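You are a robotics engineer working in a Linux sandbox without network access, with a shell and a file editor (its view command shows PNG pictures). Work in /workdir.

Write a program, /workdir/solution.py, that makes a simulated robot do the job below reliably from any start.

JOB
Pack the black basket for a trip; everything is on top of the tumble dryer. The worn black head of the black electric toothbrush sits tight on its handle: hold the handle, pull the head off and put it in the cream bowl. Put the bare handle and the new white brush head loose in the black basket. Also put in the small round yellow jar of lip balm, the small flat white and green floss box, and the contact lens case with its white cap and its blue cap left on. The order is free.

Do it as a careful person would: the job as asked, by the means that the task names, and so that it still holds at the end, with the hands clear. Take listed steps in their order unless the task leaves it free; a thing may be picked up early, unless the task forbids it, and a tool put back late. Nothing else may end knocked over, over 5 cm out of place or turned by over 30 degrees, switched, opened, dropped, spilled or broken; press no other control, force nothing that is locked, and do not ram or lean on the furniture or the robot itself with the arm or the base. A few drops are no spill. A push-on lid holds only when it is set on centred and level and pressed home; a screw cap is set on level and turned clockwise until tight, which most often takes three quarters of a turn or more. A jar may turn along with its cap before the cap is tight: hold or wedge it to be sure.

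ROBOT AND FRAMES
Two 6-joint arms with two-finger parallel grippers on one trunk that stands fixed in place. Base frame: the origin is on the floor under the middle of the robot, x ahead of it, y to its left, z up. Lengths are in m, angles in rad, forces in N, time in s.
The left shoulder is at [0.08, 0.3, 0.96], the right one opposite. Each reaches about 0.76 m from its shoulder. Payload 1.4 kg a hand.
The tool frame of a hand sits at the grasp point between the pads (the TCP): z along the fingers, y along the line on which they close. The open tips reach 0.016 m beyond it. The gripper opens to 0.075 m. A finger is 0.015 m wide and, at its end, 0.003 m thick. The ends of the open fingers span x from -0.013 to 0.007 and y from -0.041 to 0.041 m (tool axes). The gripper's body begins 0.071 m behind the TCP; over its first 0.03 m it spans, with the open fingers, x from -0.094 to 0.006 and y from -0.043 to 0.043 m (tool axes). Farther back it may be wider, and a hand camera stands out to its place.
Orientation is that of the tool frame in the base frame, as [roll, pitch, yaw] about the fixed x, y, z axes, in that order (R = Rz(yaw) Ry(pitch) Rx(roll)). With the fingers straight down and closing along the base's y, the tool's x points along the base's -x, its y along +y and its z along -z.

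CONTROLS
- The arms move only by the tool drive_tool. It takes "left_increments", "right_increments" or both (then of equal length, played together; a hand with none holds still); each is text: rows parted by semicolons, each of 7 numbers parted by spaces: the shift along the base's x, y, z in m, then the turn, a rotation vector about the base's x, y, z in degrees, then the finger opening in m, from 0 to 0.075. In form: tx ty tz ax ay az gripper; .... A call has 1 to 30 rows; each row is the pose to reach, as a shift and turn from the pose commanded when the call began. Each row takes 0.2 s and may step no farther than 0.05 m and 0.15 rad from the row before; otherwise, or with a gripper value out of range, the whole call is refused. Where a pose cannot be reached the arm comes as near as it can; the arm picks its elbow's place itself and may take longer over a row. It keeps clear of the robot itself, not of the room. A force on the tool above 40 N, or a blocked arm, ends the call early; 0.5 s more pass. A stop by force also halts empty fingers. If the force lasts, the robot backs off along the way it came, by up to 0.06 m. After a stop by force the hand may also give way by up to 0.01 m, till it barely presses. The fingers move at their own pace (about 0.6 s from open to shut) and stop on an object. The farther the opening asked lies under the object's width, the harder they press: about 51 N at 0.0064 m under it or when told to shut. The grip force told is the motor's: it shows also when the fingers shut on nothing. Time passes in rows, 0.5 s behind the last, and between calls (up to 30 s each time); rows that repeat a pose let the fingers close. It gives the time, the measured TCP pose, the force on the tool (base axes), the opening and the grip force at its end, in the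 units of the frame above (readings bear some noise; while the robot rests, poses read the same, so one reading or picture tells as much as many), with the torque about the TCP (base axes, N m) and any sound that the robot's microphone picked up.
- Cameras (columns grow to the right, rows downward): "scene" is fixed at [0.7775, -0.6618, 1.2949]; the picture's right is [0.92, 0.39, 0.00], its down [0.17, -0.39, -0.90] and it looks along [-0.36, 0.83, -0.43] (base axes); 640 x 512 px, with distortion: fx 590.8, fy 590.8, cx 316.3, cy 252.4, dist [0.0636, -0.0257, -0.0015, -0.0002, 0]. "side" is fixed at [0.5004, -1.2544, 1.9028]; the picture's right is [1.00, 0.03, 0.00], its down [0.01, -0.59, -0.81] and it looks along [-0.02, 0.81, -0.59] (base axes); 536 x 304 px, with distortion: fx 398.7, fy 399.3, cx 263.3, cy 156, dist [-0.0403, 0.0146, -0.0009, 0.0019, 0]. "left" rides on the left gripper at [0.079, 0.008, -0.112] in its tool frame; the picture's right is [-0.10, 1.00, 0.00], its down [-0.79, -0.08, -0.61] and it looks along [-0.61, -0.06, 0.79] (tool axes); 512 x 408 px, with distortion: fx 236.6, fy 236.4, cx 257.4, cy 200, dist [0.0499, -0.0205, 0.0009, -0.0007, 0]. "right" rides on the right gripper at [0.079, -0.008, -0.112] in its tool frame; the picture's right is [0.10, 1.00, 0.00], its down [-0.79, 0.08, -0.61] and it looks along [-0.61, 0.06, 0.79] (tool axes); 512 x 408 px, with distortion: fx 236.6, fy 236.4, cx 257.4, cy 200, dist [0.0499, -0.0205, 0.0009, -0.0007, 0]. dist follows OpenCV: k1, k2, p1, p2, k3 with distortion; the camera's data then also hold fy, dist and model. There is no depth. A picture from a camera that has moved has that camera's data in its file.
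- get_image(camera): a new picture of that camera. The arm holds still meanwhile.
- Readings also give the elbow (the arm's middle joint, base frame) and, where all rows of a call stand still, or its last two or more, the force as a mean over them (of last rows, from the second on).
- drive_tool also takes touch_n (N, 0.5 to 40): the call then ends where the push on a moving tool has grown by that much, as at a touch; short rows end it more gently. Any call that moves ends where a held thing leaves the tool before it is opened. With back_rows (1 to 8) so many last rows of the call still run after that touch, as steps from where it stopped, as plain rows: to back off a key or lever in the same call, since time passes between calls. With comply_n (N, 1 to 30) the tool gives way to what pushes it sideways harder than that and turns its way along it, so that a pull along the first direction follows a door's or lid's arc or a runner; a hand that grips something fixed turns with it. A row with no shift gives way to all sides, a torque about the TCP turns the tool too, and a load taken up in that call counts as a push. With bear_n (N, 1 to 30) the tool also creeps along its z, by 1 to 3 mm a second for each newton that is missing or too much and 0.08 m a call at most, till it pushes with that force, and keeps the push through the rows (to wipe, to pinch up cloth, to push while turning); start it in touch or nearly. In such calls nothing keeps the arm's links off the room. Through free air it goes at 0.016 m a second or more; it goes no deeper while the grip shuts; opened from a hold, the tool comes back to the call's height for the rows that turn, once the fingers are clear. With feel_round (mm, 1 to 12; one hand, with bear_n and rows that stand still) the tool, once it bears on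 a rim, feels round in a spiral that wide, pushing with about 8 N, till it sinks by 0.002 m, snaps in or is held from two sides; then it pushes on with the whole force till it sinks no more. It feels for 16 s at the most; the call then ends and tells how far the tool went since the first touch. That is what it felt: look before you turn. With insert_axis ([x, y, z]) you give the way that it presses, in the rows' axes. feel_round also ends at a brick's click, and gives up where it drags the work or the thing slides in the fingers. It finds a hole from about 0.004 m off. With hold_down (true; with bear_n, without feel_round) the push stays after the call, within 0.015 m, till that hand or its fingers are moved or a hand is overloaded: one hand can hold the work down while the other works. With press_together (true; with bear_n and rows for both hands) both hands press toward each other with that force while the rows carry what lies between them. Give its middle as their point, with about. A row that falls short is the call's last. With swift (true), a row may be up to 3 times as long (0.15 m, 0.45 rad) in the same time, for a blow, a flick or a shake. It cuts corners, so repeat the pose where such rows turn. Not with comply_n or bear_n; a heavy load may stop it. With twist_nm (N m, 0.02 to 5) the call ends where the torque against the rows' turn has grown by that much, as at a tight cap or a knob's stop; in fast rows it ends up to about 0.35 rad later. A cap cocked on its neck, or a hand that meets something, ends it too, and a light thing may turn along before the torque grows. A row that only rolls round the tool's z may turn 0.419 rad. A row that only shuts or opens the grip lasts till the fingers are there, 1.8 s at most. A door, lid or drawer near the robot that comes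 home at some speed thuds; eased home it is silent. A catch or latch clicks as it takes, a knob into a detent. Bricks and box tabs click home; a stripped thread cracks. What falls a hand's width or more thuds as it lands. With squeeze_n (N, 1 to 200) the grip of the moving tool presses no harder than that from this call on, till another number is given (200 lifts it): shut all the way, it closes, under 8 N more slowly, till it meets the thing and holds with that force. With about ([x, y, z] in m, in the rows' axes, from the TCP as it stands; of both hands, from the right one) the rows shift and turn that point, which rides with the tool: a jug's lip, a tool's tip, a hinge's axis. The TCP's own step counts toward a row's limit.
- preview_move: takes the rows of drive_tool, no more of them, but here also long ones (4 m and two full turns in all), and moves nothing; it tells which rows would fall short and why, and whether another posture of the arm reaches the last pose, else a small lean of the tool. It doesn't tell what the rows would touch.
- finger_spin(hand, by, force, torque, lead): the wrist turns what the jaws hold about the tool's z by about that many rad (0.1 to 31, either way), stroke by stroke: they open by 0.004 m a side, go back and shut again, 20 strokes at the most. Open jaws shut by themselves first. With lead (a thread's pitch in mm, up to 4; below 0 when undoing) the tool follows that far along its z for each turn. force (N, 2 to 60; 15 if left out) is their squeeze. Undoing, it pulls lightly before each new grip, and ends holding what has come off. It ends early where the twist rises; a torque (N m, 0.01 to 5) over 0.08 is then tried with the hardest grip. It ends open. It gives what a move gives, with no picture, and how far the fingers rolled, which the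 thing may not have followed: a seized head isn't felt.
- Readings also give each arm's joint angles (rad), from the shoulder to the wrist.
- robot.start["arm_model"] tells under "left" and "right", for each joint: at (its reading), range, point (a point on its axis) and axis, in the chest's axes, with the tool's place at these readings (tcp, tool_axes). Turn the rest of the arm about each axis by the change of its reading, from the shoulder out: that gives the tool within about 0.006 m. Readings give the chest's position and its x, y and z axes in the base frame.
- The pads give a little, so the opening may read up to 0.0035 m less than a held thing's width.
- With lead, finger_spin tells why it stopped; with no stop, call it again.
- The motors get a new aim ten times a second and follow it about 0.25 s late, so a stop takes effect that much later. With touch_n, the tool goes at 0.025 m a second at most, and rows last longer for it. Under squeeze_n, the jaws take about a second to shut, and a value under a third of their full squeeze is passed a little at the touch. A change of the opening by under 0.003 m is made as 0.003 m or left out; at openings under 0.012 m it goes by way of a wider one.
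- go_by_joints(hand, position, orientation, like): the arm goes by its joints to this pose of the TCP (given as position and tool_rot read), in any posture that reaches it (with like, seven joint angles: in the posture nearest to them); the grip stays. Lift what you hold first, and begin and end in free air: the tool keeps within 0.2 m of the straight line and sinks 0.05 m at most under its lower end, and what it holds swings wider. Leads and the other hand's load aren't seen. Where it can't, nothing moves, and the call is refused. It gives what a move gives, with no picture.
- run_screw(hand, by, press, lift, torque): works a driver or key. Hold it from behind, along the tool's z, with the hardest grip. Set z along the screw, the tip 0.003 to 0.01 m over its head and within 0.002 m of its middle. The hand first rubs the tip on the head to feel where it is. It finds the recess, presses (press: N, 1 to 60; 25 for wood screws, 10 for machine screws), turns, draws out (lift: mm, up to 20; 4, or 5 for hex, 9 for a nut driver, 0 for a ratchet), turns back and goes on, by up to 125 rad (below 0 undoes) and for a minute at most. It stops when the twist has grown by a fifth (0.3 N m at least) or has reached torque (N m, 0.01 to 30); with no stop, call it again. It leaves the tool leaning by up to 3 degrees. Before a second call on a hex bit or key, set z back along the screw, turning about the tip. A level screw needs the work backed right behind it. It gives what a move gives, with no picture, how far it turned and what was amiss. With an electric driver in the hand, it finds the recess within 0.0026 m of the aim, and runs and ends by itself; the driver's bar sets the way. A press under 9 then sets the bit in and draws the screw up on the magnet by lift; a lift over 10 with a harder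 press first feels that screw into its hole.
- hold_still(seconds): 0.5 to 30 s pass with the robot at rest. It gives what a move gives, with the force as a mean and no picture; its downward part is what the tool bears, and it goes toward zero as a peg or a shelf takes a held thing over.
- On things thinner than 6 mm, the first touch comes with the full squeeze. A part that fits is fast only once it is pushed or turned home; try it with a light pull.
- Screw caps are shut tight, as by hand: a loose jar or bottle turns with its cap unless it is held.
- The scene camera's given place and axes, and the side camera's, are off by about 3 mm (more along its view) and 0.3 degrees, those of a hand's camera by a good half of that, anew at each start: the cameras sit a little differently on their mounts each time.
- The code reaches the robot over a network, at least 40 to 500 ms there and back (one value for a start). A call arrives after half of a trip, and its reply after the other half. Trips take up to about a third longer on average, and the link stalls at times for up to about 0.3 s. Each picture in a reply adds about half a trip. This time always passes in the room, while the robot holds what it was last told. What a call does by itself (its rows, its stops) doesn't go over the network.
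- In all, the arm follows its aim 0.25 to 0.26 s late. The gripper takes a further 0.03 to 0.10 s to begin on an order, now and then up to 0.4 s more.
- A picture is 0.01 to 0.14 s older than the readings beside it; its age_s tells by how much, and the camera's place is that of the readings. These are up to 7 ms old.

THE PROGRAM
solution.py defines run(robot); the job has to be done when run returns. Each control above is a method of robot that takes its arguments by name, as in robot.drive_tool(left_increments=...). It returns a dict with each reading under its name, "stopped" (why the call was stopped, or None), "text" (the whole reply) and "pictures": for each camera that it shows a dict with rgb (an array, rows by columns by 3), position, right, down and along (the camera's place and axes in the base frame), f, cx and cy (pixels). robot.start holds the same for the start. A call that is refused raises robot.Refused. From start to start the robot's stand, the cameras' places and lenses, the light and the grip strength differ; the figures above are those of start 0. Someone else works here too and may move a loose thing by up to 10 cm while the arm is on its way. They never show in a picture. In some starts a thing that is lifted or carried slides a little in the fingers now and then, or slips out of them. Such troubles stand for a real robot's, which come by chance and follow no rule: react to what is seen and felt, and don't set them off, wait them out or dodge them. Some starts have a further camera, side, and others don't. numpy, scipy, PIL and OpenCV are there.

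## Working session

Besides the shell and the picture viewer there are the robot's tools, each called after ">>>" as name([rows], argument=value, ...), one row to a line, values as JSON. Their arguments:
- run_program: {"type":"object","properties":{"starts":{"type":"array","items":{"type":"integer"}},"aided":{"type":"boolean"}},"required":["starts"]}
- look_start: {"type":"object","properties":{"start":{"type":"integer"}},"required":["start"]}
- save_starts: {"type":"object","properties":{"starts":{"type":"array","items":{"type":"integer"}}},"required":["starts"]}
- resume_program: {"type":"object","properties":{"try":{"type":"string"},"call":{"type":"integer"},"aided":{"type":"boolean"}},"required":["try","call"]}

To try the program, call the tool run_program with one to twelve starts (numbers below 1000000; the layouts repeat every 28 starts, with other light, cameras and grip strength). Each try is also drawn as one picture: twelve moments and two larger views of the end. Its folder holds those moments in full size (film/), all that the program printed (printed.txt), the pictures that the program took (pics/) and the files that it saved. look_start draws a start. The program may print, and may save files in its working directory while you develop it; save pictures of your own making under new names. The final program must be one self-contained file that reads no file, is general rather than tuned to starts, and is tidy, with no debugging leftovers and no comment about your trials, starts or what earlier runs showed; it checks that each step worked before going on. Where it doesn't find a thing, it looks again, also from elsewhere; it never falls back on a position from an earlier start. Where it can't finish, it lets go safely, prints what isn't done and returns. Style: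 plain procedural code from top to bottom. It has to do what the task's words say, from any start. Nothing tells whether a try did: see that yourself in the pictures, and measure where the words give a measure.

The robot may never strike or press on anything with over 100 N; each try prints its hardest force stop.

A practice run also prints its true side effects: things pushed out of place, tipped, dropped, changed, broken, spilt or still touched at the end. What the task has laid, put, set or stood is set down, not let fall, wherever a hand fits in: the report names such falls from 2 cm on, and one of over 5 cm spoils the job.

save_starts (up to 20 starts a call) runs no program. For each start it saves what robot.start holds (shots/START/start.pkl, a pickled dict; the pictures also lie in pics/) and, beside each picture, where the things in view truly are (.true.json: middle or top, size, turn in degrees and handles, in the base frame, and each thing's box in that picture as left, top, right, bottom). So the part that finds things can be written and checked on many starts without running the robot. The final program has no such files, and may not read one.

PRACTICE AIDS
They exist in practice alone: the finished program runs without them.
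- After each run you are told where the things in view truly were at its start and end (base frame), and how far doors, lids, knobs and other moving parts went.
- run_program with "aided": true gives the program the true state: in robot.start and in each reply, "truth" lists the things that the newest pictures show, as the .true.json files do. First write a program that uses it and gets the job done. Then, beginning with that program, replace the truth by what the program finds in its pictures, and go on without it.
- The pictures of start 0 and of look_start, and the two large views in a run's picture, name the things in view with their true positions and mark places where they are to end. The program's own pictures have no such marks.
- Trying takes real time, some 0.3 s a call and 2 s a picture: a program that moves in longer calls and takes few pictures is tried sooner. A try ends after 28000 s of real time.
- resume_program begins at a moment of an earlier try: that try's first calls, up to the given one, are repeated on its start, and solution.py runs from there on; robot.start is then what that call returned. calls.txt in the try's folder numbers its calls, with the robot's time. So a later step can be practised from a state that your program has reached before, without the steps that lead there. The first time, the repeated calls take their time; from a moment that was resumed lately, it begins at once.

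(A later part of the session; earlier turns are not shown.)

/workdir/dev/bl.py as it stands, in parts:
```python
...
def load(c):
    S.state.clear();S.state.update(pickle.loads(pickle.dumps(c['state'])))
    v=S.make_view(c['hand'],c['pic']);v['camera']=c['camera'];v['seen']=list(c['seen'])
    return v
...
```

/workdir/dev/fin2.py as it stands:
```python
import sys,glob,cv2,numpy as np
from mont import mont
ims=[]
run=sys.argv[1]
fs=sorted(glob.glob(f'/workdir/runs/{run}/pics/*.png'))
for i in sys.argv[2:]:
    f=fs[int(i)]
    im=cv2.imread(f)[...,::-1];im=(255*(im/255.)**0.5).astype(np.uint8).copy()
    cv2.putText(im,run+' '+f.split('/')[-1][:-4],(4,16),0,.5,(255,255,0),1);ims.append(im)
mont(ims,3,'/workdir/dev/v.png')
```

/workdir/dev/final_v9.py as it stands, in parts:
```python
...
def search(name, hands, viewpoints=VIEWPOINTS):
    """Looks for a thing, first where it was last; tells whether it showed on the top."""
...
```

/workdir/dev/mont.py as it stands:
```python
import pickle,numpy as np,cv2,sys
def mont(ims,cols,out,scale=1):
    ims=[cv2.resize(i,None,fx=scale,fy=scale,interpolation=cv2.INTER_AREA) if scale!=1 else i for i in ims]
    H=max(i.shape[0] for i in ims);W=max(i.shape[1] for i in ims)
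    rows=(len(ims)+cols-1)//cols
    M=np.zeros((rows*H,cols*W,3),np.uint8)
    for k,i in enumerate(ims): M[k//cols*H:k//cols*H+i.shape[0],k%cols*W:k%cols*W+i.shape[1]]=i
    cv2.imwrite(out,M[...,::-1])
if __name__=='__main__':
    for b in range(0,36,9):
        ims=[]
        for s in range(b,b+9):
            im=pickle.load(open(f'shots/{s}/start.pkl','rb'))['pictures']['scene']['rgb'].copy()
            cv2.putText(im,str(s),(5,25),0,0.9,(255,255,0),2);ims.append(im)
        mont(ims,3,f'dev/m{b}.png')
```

>>> resume_program(try="031_start100", call=173, aided=true)

```text
start 100: the program crashed; ended at 273 s after 1 calls; force stops 0; side effects: toothbrush is still touched; picture: runs/033_start100/film.png
truly, at the start (base frame, m): electric toothbrush middle [0.506, 0.22, 0.866], turned -90.0 degrees; black brush basket top [0.48, 0.08, 0.853], turned 0.0 degrees; lip balm jar middle [0.54, -0.03, 0.863], turned -90.0 degrees; sealed floss box middle [0.47, 0.32, 0.858], turned -90.0 degrees; contact lens case middle [0.45, -0.04, 0.856], turned 0.0 degrees; new brush head middle [0.519, -0.131, 0.856], turned 0.0 degrees; worn brush head middle [0.389, 0.22, 0.865], turned -90.0 degrees; tumble dryer water tank middle [0.378, 0.308, 0.768], slid to 0.0 (shut 0.0, open 0.2); lather bowl middle [0.6, 0.32, 0.873], turned -90.0 degrees; tumble dryer program dial middle [0.296, 0.125, 0.776], turned to 0.0 degrees (shut 0.0, open 315.0); black brush basket middle [0.48, 0.08, 0.895], turned 0.0 degrees; washing machine start button middle [0.324, 0.495, 0.76], slid to -0.0 (shut 0.0, open 0.002); white lens case cap middle [0.434, -0.04, 0.86], turned 0.0 degrees; blue lens case cap middle [0.466, -0.04, 0.86], turned 0.0 degrees; blue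 hand towel middle [0.581, 0.585, 0.858], its own corners [[0.428, 0.484, 0.855], [0.728, 0.484, 0.854], [0.729, 0.492, 0.863], [0.431, 0.493, 0.864]], 58% lying open; tooth mug middle [0.7, -0.1, 0.898], turned -90.0 degrees
truly, at the end (base frame, m): electric toothbrush middle [0.404, 0.267, 0.864], turned 157.0 degrees; black brush basket top [0.48, 0.08, 0.853], turned 0.0 degrees; lip balm jar middle [0.532, 0.095, 0.867], turned -84.0 degrees; sealed floss box middle [0.446, 0.081, 0.862], turned 180.0 degrees; new brush head middle [0.451, 0.086, 0.876], turned 91.0 degrees; tumble dryer water tank middle [0.378, 0.308, 0.768], slid to 0.0 (shut 0.0, open 0.2); blue lens case cap middle [0.494, 0.1, 0.864], turned 88.0 degrees; tumble dryer program dial middle [0.296, 0.125, 0.776], turned to 0.0 degrees (shut 0.0, open 315.0); black brush basket middle [0.48, 0.08, 0.895], turned 0.0 degrees; white lens case cap middle [0.493, 0.069, 0.864], turned 88.0 degrees; lather bowl middle [0.6, 0.32, 0.873], turned -90.0 degrees; worn brush head middle [0.613, 0.322, 0.881], turned -164.0 degrees; washing machine start button middle [0.324, 0.495, 0.76], slid to -0.0 (shut 0.0, open 0.002); blue hand towel middle [0.581, 0.585, 0.858], its own corners [[0.428, 0.484, 0.855], [0.728, 0.484, 0.854], [0.729, 0.492, 0.863], [0.431, 0.493, 0.864]], 58% lying open
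truly, parts that move: tumble dryer water tank slides from 0 (shut) to 200 (open) mm: 0 at the start, 0 to 0 on the way, 0 at the end; tumble dryer program dial turns from 0 (shut) to 315 (open) degrees: 0 at the start, 0 to 0 on the way, 0 at the end; washing machine start button slides from 0 (shut) to 2 (open) mm: -0 at the start, -0 to -0 on the way, -0 at the end; tumble dryer door turns from 0 (shut) to 130 (open) degrees: 0 at the start, 0 to 0 on the way, 0 at the end; washing machine program dial turns from 0 (shut) to 315 (open) degrees: 0 at the start, 0 to 0 on the way, 0 at the end
Traceback (most recent call last):
  File "solution.py", line 4, in run
    for k in ("time","left_position","left_tool_rot","right_position","right_tool_rot","right_finger_gap","right_contact_force"): print(k, r[k])
                                                                                                                                           ~^^^
KeyError: 'time'
```

```bash
cd /workdir; cat > solution.py <<'E'
def run(robot):
    r = robot.start
    for k in ("time","right_position","right_tool_rot","right_finger_gap","right_contact_force"): print(k, r.get(k))
    for c in ("scene","right"):
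        r = robot.get_image(camera=c)
        for t in r.get("truth", []):
            if t["name"] in ("black brush basket","electric toothbrush") and "centre" in t: print(c, t["name"], t["centre"], t["yaw"], t["tilt"], t["foot_top_z"])
E
ls runs/033_start100 runs/033_start100/film
```

```text
runs/033_start100:
calls.txt
film
film.png
pics
printed.txt
solution.py

runs/033_start100/film:
00_0s.png
01_19s.png
02_42s.png
03_66s.png
04_83s.png
05_101s.png
06_121s.png
07_145s.png
08_178s.png
09_221s.png
10_259s.png
11_273s.png
```

>>> resume_program(try="031_start100", call=174, aided=true)

```text
start 100: the program ran to its end; ended at 280 s after 2 calls; force stops 0; side effects: toothbrush is still touched; picture: runs/034_start100/film.png
truly, at the start (base frame, m): electric toothbrush middle [0.506, 0.22, 0.866], turned -90.0 degrees; black brush basket top [0.48, 0.08, 0.853], turned 0.0 degrees; lip balm jar middle [0.54, -0.03, 0.863], turned -90.0 degrees; sealed floss box middle [0.47, 0.32, 0.858], turned -90.0 degrees; contact lens case middle [0.45, -0.04, 0.856], turned 0.0 degrees; new brush head middle [0.519, -0.131, 0.856], turned 0.0 degrees; worn brush head middle [0.389, 0.22, 0.865], turned -90.0 degrees; tumble dryer water tank middle [0.378, 0.308, 0.768], slid to 0.0 (shut 0.0, open 0.2); lather bowl middle [0.6, 0.32, 0.873], turned -90.0 degrees; tumble dryer program dial middle [0.296, 0.125, 0.776], turned to 0.0 degrees (shut 0.0, open 315.0); black brush basket middle [0.48, 0.08, 0.895], turned 0.0 degrees; washing machine start button middle [0.324, 0.495, 0.76], slid to -0.0 (shut 0.0, open 0.002); white lens case cap middle [0.434, -0.04, 0.86], turned 0.0 degrees; blue lens case cap middle [0.466, -0.04, 0.86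], turned 0.0 degrees; blue hand towel middle [0.581, 0.585, 0.858], its own corners [[0.428, 0.484, 0.855], [0.728, 0.484, 0.854], [0.729, 0.492, 0.863], [0.431, 0.493, 0.864]], 58% lying open; tooth mug middle [0.7, -0.1, 0.898], turned -90.0 degrees
truly, at the end (base frame, m): electric toothbrush middle [0.47, 0.067, 0.949], turned -156.0 degrees; black brush basket top [0.488, 0.063, 0.853], turned 11.0 degrees; lip balm jar middle [0.536, 0.086, 0.867], turned -73.0 degrees; sealed floss box middle [0.455, 0.058, 0.862], turned -169.0 degrees; toothbrush power button middle [0.501, 0.076, 0.953], slid to -0.0 (shut 0.0, open 0.003); black brush basket middle [0.488, 0.063, 0.895], turned 11.0 degrees; blue lens case cap middle [0.498, 0.085, 0.864], turned 99.0 degrees; white lens case cap middle [0.503, 0.054, 0.864], turned 99.0 degrees; tumble dryer program dial middle [0.296, 0.125, 0.776], turned to 0.0 degrees (shut 0.0, open 315.0); tumble dryer water tank middle [0.378, 0.308, 0.768], slid to 0.0 (shut 0.0, open 0.2); washing machine start button middle [0.324, 0.495, 0.76], slid to -0.0 (shut 0.0, open 0.002); tooth mug middle [0.7, -0.1, 0.898], turned -90.0 degrees; lather bowl middle [0.6, 0.32, 0.873], turned -90.0 degrees; worn brush head middle [0.613, 0.322, 0.881], turned -164.0 degrees; washing machine power button middle [0.324, 0.6, 0.76], slid to -0.0 (shut 0.0, open 0.002); blue hand towel middle [0.581, 0.585, 0.858], its own corners [[0.428, 0.484, 0.855], [0.728, 0.484, 0.854], [0.729, 0.492, 0.863], [0.431, 0.493, 0.864]], 58% lying open
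truly, parts that move: tumble dryer water tank slides from 0 (shut) to 200 (open) mm: 0 at the start, 0 to 0 on the way, 0 at the end; tumble dryer program dial turns from 0 (shut) to 315 (open) degrees: 0 at the start, 0 to 0 on the way, 0 at the end; washing machine start button slides from 0 (shut) to 2 (open) mm: -0 at the start, -0 to -0 on the way, -0 at the end; toothbrush power button slides from 0 (shut) to 3 (open) mm: -0 at the start, -0 to -0 on the way, -0 at the end; washing machine power button slides from 0 (shut) to 2 (open) mm: -0 at the start, -0 to -0 on the way, -0 at the end
time 279.8
right_position [0.4539, 0.0759, 0.9713]
right_tool_rot [2.759, 0.798, 2.707]
right_finger_gap 0.0269
right_contact_force [0.9, 1.5, -1.7]
scene electric toothbrush [0.47, 0.067, 0.949] -156.0 85 [0.928, 0.97]
scene black brush basket [0.488, 0.063, 0.895] 11.0 0 [0.85, 0.94]
right electric toothbrush [0.47, 0.067, 0.949] -156.0 85 [0.928, 0.97]
right black brush basket [0.488, 0.063, 0.895] 11.0 0 [0.85, 0.94]
```

```bash
cd /workdir; cp dev/final_v9.py solution.py; python - <<'E'
import glob,re,collections,numpy as np
d=collections.defaultdict(list)
for f in sorted(glob.glob('runs/02[578]_*/log.txt')+glob.glob('runs/032_*/log.txt')):
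    L=open(f).read().splitlines()
    for i,l in enumerate(L):
        if '] look' in l and 'held' in l and 'travel' in L[i-1] and 'plan' in L[i-2]:
            n=re.search(r'plan (\w+)',L[i-2]).group(1)
            for m in re.finditer(r'held (.{5}) (-?\d+),(-?\d+),(-?\d+) y\S+ t(\d+)/(\d+) foot([\d.]+)',l):
                if m.group(1)[:3]==n[:3]: d[n].append((float(m.group(7)),int(m.group(4)),f[5:16]))
for n,v in d.items():
    a=np.array([x[0] for x in v]); print(n,len(v),'foot',np.percentile(a,[0,10,50,90,100]).round(3),'dz est-true',np.percentile([x[1] for x in v],[0,10,50,90,100]), sorted(v)[:3])
E
sed -n '108,122p' runs/032_start100/log.txt | cut -c1-200; sed -n 1,40p src/1_geometry.py; grep -n "def \|^[A-Z_]* =" src/1_geometry.py | sed -n 1,80p
```

```text
floss 34 foot [0.949 0.954 0.959 0.963 0.965] dz est-true [-2.  0.  1.  3.  5.] [(0.949, 2, '032_start10'), (0.95, 1, '028_start77'), (0.952, 5, '025_start57')]
lip 34 foot [0.929 0.942 0.946 0.949 0.952] dz est-true [-2.  -1.   1.   2.7  8. ] [(0.929, 8, '027_start62'), (0.935, 5, '028_start77'), (0.937, 2, '025_start55')]
lens 33 foot [0.946 0.948 0.95  0.957 0.962] dz est-true [-2.  0.  1.  3.  5.] [(0.946, 2, '027_start62'), (0.946, 3, '025_start55'), (0.947, 1, '028_start81')]
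new 34 foot [0.946 0.947 0.951 0.961 0.963] dz est-true [-3.  -0.7  1.   3.   3. ] [(0.946, 1, '028_start81'), (0.946, 2, '028_start77'), (0.946, 3, '028_start79')]
handle 34 foot [0.929 0.933 0.938 0.949 0.954] dz est-true [-3.  -0.7  2.   4.7 10. ] [(0.929, 7, '027_start70'), (0.93, 10, '028_start73'), (0.932, -1, '025_start49')]
worn 40 foot [0.899 0.905 0.913 0.919 0.921] dz est-true [-4.  -1.1  1.   3.1  7. ] [(0.899, -2, '028_start75'), (0.899, 7, '032_start10'), (0.901, -4, '028_start78')]
[176 t246] travel left 15 margin 0.0068 top 1.02
[177 t250] travel right 15 margin 0.0030 top 0.9356
[181 t256] set down handle (-0.085,0.182,0.000|-115,t0) [-0.0047,-0.0088,-0.0081] 0.0231
[183 t257] peek right  |baske 0,-2,-0 |bowl -2,1 ||held handl -2,3,4 y125 t3/93 foot0.849
[186 t260] SHORT right hand out of reach, approached as far as the arm can: row 2 (row 2: the arm is stretched; short by 0.004 m and 0.07
[187 t260] SHORT right hand out of reach, approached as far as the arm can: row 1 (row 1: the arm is stretched; short by 0.008 m and 0.05
[187 t261] down True 0.0062 miss [-0.0003,0.0013,-0.0041] [-0.9, -2.9, 1.3] press 0.0000
[189 t262] peek right  |baske 0,-2,-0 |bowl -2,1
[190 t263] gap 0.0269 52.4
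[190 t263] plan handle right [0.0012,-0.0066,0.0213] [-49.,43.,-0.,4.] 0.0046
[190 t263] travel right 20 margin 0.0030 top 0.9959
[192 t270] look right  |baske 0,-2,-1 |mug 7,-13 |bowl 6,-5 ||held handl -2,-2,4 y-69 t14/89 foot0.936
[198 t276] placed True <-0.011,-0.004,0.046|-7,42,-0> miss [-0.0013,-0.0008,0.0006] [-0.6, -1.0, -0.7] -0.0098
[199 t276] peek right  |baske 0,-2,-1 |bowl 6,-5 ||held handl -3,-3,2 y-23 t13/89 foot0.872
[206 t283] peek right  |baske 0,-2,-1 |bowl 6,-5
"""Pack the black basket and put the toothbrush's worn head in the cream bowl.

Things are found by fitting their outlines to the hand cameras' pictures. The
basket's outline also tells how far each arm's joints lie from their readings.
Poses are 4 x 4 matrices in the base frame; lengths are in m, angles in rad.
"""
import cv2
import numpy as np
from scipy.spatial import cKDTree
from scipy.spatial.transform import Rotation

HANDS = ("left", "right")
DEG = np.pi / 180
JOINTS = [0, 1, 3, 4, 5, 6]
APPLIANCE_HEIGHT = 0.85
WORK_X = (0.28, 0.82)
WORK_Y = (-0.42, 0.50)
FULL_OPEN = 0.075
ROW_STEP = 0.025
LONG_STEP = 0.045
ROW_TURN = 0.12
FAR = 0.03
WALL = 0.003
FLOOR = 0.003
BLOCKED = 0.02
PULL = 0.16
CRAMPED = -0.09
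HOPELESS = -0.3

# Where each thing goes, and the x and y aimed at in that vessel.
GOALS = {"floss": ("basket", -0.04, 0), "lip balm": ("basket", 0.058, 0.015), "lens case": ("basket", 0.01, 0),
         "new head": ("basket", -0.02, 0.022), "worn head": ("bowl", 0, 0), "handle": ("basket", 0, -0.012)}
COLOURED = ("floss", "lip balm", "lens case")

state = {}


# ---------------------------------------------------------------- geometry

def shift(x=0.0, y=0.0, z=0.0):
12:HANDS = ("left", "right")
13:DEG = np.pi / 180
14:JOINTS = [0, 1, 3, 4, 5, 6]
15:APPLIANCE_HEIGHT = 0.85
16:WORK_X = (0.28, 0.82)
17:WORK_Y = (-0.42, 0.50)
18:FULL_OPEN = 0.075
19:ROW_STEP = 0.025
20:LONG_STEP = 0.045
21:ROW_TURN = 0.12
22:FAR = 0.03
23:WALL = 0.003
24:FLOOR = 0.003
25:BLOCKED = 0.02
26:PULL = 0.16
27:CRAMPED = -0.09
28:HOPELESS = -0.3
31:GOALS = {"floss": ("basket", -0.04, 0), "lip balm": ("basket", 0.058, 0.015), "lens case": ("basket", 0.01, 0),
33:COLOURED = ("floss", "lip balm", "lens case")
40:def shift(x=0.0, y=0.0, z=0.0):
47:def turn(axis, angle):
57:def twist(values):
66:def difference(start, end):
72:def displaced(pose, values):
79:def inv(pose):
83:def moved(pose, points):
87:def heading(pose):
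91:def pointing(yaw, pitch, roll=0.0):
96:def combinations(*ranges):
100:def span(low, high, step):
106:def slab(half_length, half_width, corner, z, x=0.0):
116:def upright(profile, x=0.0):
121:def lying(profile, z, x=0.0):
126:def patch(start, end, half_width, z):
131:def in_layers(lower, upper, count):
135:HANDLE_AXIS = 0.015
136:HEAD_AXIS = 0.006
137:HEAD_ON_HANDLE = -0.116
138:HANDLE = [(-0.075, 0.0056), (-0.0706, 0.0118), (-0.045, 0.0137), (-0.01, 0.0135), (0.02, 0.0131),
140:STEM = [(-0.029, 0.0031), (-0.005, 0.0041), (0.018, 0.005), (0.041, 0.006)]
141:TIP = [(-0.040, 0.002), (-0.038, 0.0047), (-0.034, 0.006), (-0.030, 0.0047), (-0.028, 0.002)]
152:THINGS = {
220:PULL_GRIPS = {"left": (-0.106, 0, 0, 0.01, 33), "right": (0.005, 180, 0, 0.027, 28)}
225:def forward(hand, angles):
238:def posture(hand, poses):
263:def inverse(hand, poses):
276:def arm_slice(hand):
280:def joint_errors(hand):
284:def read_pose(hand):
290:def read_angles(hand):
294:def correction(hand, angles, errors):
299:def tool_pose(hand):
303:def finger_gap(hand):
307:def top():
312:def on_top(x, y, yaw):
316:def begin(robot):
```

```bash
cd /workdir; cat > dev/sag.py <<'E'
import glob,pickle,collections,sys,numpy as np
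d=collections.defaultdict(list)
for pat in sys.argv[1:]:
  for f in sorted(glob.glob(f'/workdir/runs/{pat}*/log.pkl')):
    st,L=pickle.load(open(f,'rb'))
    for i in range(1,len(L)-1):
        n,k,o,s=L[i]
        if n!='drive_tool' or o.get('stopped'): continue
        hs=[h for h in('left','right') if h+'_increments' in k]
        if len(hs)!=1: continue
        h=hs[0]
        if k[h+'_increments'].count(';')<8: continue
        s2=L[i+1][3]
        c=s2['commanded'][h]; p=np.array(o[h+'_position'])
        if p[2]<0.9: continue
        name=s2['held'].get(h,('none',))[0]
        d[name].append(np.r_[(c[:3,3]-p)*1e3,p[0]])
    del L
for n,v in d.items():
    v=np.array(v); print(f'{n:10s}',len(v),'sag',np.percentile(v[:,2],[0,10,50,90,100]).round(0),'dx',np.percentile(v[:,0],[10,50,90]).round(0),'dy',np.percentile(v[:,1],[10,50,90]).round(0), 'slope/x', np.polyfit(v[:,3],v[:,2],1).round(0))
E
python dev/sag.py 027 028 032; sed -n 150,222p src/1_geometry.py
```

```text
none       550 sag [-7. -3.  1.  4. 10.] dx [-2. -0.  2.] dy [-2. -0.  2.] slope/x [-10.   5.]
floss      24 sag [-7. -6. -3.  2.  6.] dx [-1. -0.  1.] dy [-3. -2. -1.] slope/x [ 27. -15.]
lip balm   24 sag [ 5.  6.  8. 11. 15.] dx [-1.  0.  1.] dy [0. 1. 2.] slope/x [17. -0.]
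lens case  23 sag [-4. -3.  6.  8.  9.] dx [-1. -1. -0.] dy [2. 2. 3.] slope/x [ 33. -12.]
new head   24 sag [-7. -5.  4.  6.  8.] dx [-1. -1.  0.] dy [-0.  1.  3.] slope/x [ 73. -31.]
toothbrush 39 sag [-0.  2.  5.  8. 14.] dx [-1.  1.  3.] dy [-5. -2.  5.] slope/x [18. -2.]
worn head  32 sag [-8. -6. -3.  0.  8.] dx [-0.  0.  4.] dy [-1. -0.  2.] slope/x [-32.  16.]
handle     31 sag [-1.  2. 13. 17. 21.] dx [2. 5. 6.] dy [-0.  1.  5.] slope/x [ 58. -15.]
# halo: how many grid steps the anchor may lie from the mark; fallen: other ways in which it may
# lie after a fall, and narrowest: its least width then; covered: its first part is under the others.
THINGS = {
    "basket": dict(
        parts=[("black", in_layers(slab(0.0847, 0.040, 0.003, 0), slab(0.0943, 0.049, 0.005, 0.09), 2))],
        mark="jet", anchor=(0, 0, 0.045), size=(0.0945, 0.0495, 0.006, 0.09, 0.0095), period=180),
    "bowl": dict(
        parts=[("cream", upright([(0, 0.0315), (0.022, 0.0416), (0.046, 0.047)]))],
        signs=[("cream", patch(-0.025, 0.025, 0.025, 0.046), 0.5)], least=[0.8],
        mark="cream", anchor=(0, 0, 0.03), size=(0.048, 0.048, 0.048, 0.046, 0.014), period=0),
    "mug": dict(
        parts=[("teal", upright([(0, 0.0302), (0.096, 0.0338)]))],
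        mark="teal", anchor=(0, 0, 0.05), size=(0.036, 0.036, 0.036, 0.097, 0), period=0),
    "lip balm": dict(
        parts=[("yellow", upright([(0.001, 0.0175), (0.026, 0.0175)]))],
        mark="yellow", anchor=(0, 0, 0.014), size=(0.018, 0.018, 0.018, 0.026, 0), period=0,
        grips=[(0.0, 0, 180, 0.036, 25)], narrowest=0.026, fallen=["lying jar"]),
    "lying jar": dict(
        parts=[("yellow", lying([(-0.0125, 0.0175), (0.0125, 0.0175)], 0.018))],
        mark="yellow", anchor=(0, 0, 0.018), size=(0.013, 0.018, 0.002, 0.036, 0), period=180),
    "lens case": dict(
        parts=[("blue", upright([(0.005, 0.015), (0.016, 0.015)], 0.016)),
               ("white", upright([(0.011, 0.015), (0.016, 0.015)], -0.016))],
        least=[0.65, 0.5], mark="blue", anchor=(0.016, 0, 0.014), size=(0.031, 0.015, 0.015, 0.016, 0), period=360,
        grips=[(0.0, 0, 0, 0.028, 20), (0.0, 180, 0, 0.028, 20)], fallen=["upturned case"]),
    "upturned case": dict(
        parts=[("blue", upright([(0.001, 0.015), (0.011, 0.015)], 0.016)),
               ("white", in_layers(slab(0.028, 0.009, 0.001, 0.014), slab(0.028, 0.009, 0.001, 0.016), 2))]
        + [("white", upright([(0.011, 0.012), (0.016, 0.012)], x)) for x in (-0.016, 0.016)],
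        least=[0.7, 0.65], covered=True, halo=3,
        mark="blue", anchor=(0.016, 0, 0), size=(0.031, 0.015, 0.015, 0.016, 0), period=360),
    "floss": dict(
        parts=[("green", np.concatenate([slab(0.004, 0.0205, 0.002, 0.0145, 0.0195),
                                         slab(0.002, 0.021, 0.002, 0.003, 0.023)])),
               ("white", slab(0.0195, 0.0195, 0.004, 0.015, -0.004))],
        signs=[("print", patch(0.003, 0.010, 0.012, 0.016), 0.0)], least=[0.65, 0.0],
        mark="green", anchor=(0.021, 0, 0.014), size=(0.025, 0.021, 0.004, 0.016, 0), period=360,
        grips=[(-0.005, 0, 0, 0.042, 20), (0.0, 180, 0, 0.042, 20),
               (0.0, 90, 0, 0.05, 20), (0.0, -90, 0, 0.05, 20)]),
    "new head": dict(
        parts=[("white", lying([(place, radius - 0.001) for place, radius in STEM], HEAD_AXIS + 0.001, -0.005))],
        signs=[("mint", patch(-0.041, -0.027, 0.012, HEAD_AXIS), 0.06),
               ("pale", patch(-0.03, 0.025, 0.011, HEAD_AXIS), 0.8)],
        least=[0.72], lookalikes=("floss", "toothbrush", "worn head"), halo=2,
        mark="mint", anchor=(-0.034, 0, HEAD_AXIS), size=(0.041, 0.008, 0.006, 0.013, 0), period=360,
        grips=[(0.008, 0, 0, 0.0095, 20), (0.008, 180, 0, 0.0095, 20)]),
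    "worn head": dict(
        parts=[("black", lying(STEM, HEAD_AXIS)), ("black", lying(TIP, HEAD_AXIS))],
        signs=[("mint", patch(-0.044, -0.024, 0.018, HEAD_AXIS), 0.02),
               ("light", patch(0.05, 0.062, 0.003, HEAD_AXIS), 0.3)], halo=2,
        mark="mint", anchor=(-0.034, 0, HEAD_AXIS), size=(0.041, 0.008, 0.006, 0.013, 0), period=360,
        grips=[(0.008, 0, 0, 0.0095, 20), (0.008, 180, 0, 0.0095, 20)]),
    "handle": dict(
        parts=[("black", lying(HANDLE, HANDLE_AXIS))],
        signs=[("jet", patch(-0.055, 0.055, 0.007, HANDLE_AXIS), 0.15)]
        + [("light", patch(side * 0.095, side * 0.115, 0.009, HANDLE_AXIS), 0.6) for side in (-1, 1)],
        mark="black", anchor=(0, 0, HANDLE_AXIS), size=(0.076, 0.014, 0.006, 0.028, 0), period=360,
        grips=[(0.005, 180, 0, 0.027, 20), (-0.005, 0, 0, 0.027, 20)],
        ends=[(along, way, 0, 0.026, 20) for along in (-0.06, 0.062) for way in (0, 180)]),
    "toothbrush": dict(
        parts=[("black", lying(HANDLE, HANDLE_AXIS)),
               ("dark", lying(STEM, HANDLE_AXIS, HEAD_ON_HANDLE)),
               ("dark", lying(TIP, HANDLE_AXIS, HEAD_ON_HANDLE))],
        signs=[("jet", patch(-0.055, 0.055, 0.007, HANDLE_AXIS), 0.15)],
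        mark="black", anchor=(-0.04, 0, HANDLE_AXIS), size=(0.117, 0.014, 0.006, 0.028, 0), middle=-0.041,
        period=360, grips=[(-0.045, 0, 0, 0.027, 32), (0.014, 180, 0, 0.027, 32)],
        ends=[(along, way, 0, width, 20) for along, width in ((-0.135, 0.007), (-0.11, 0.01), (0.062, 0.025))
              for way in (0, 180)]),
}
# For the pull, the left hand has the toothbrush's head and the right hand its handle.
PULL_GRIPS = {"left": (-0.106, 0, 0, 0.01, 33), "right": (0.005, 180, 0, 0.027, 28)}
```

```bash
cd /workdir; sed -n '150,196p' runs/031_start102/calls.txt | sed 's/ s drive_tool//' | tr '\n' ';'; cd dev; python fin2.py 031_start102 -12 -10 -9 -8 -7 -5
```

```text
150 274.4;151 275.4;152 276.8;153 277.7;154 278.9;155 279.9;156 281.3;157 282.5;158 283.7;159 287.9;160 291.9;161 293.1;162 294.3;163 295.6;164 296.5;165 298.0;166 299.0;167 300.1;168 301.3;169 302.3;170 303.7;171 309.3;172 309.6 s get_image;173 311.2;174 312.5;175 313.9;176 315.3;177 316.5;178 317.9;179 319.4;180 321.0;181 324.0;182 324.3 s get_image;183 325.9;184 327.1;185 328.2;186 329.4;187 330.8;188 332.0;189 333.4;190 334.4;191 335.9;192 337.3;193 339.5;194 339.8 s get_image;195 343.0;196 343.3 s get_image;
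```

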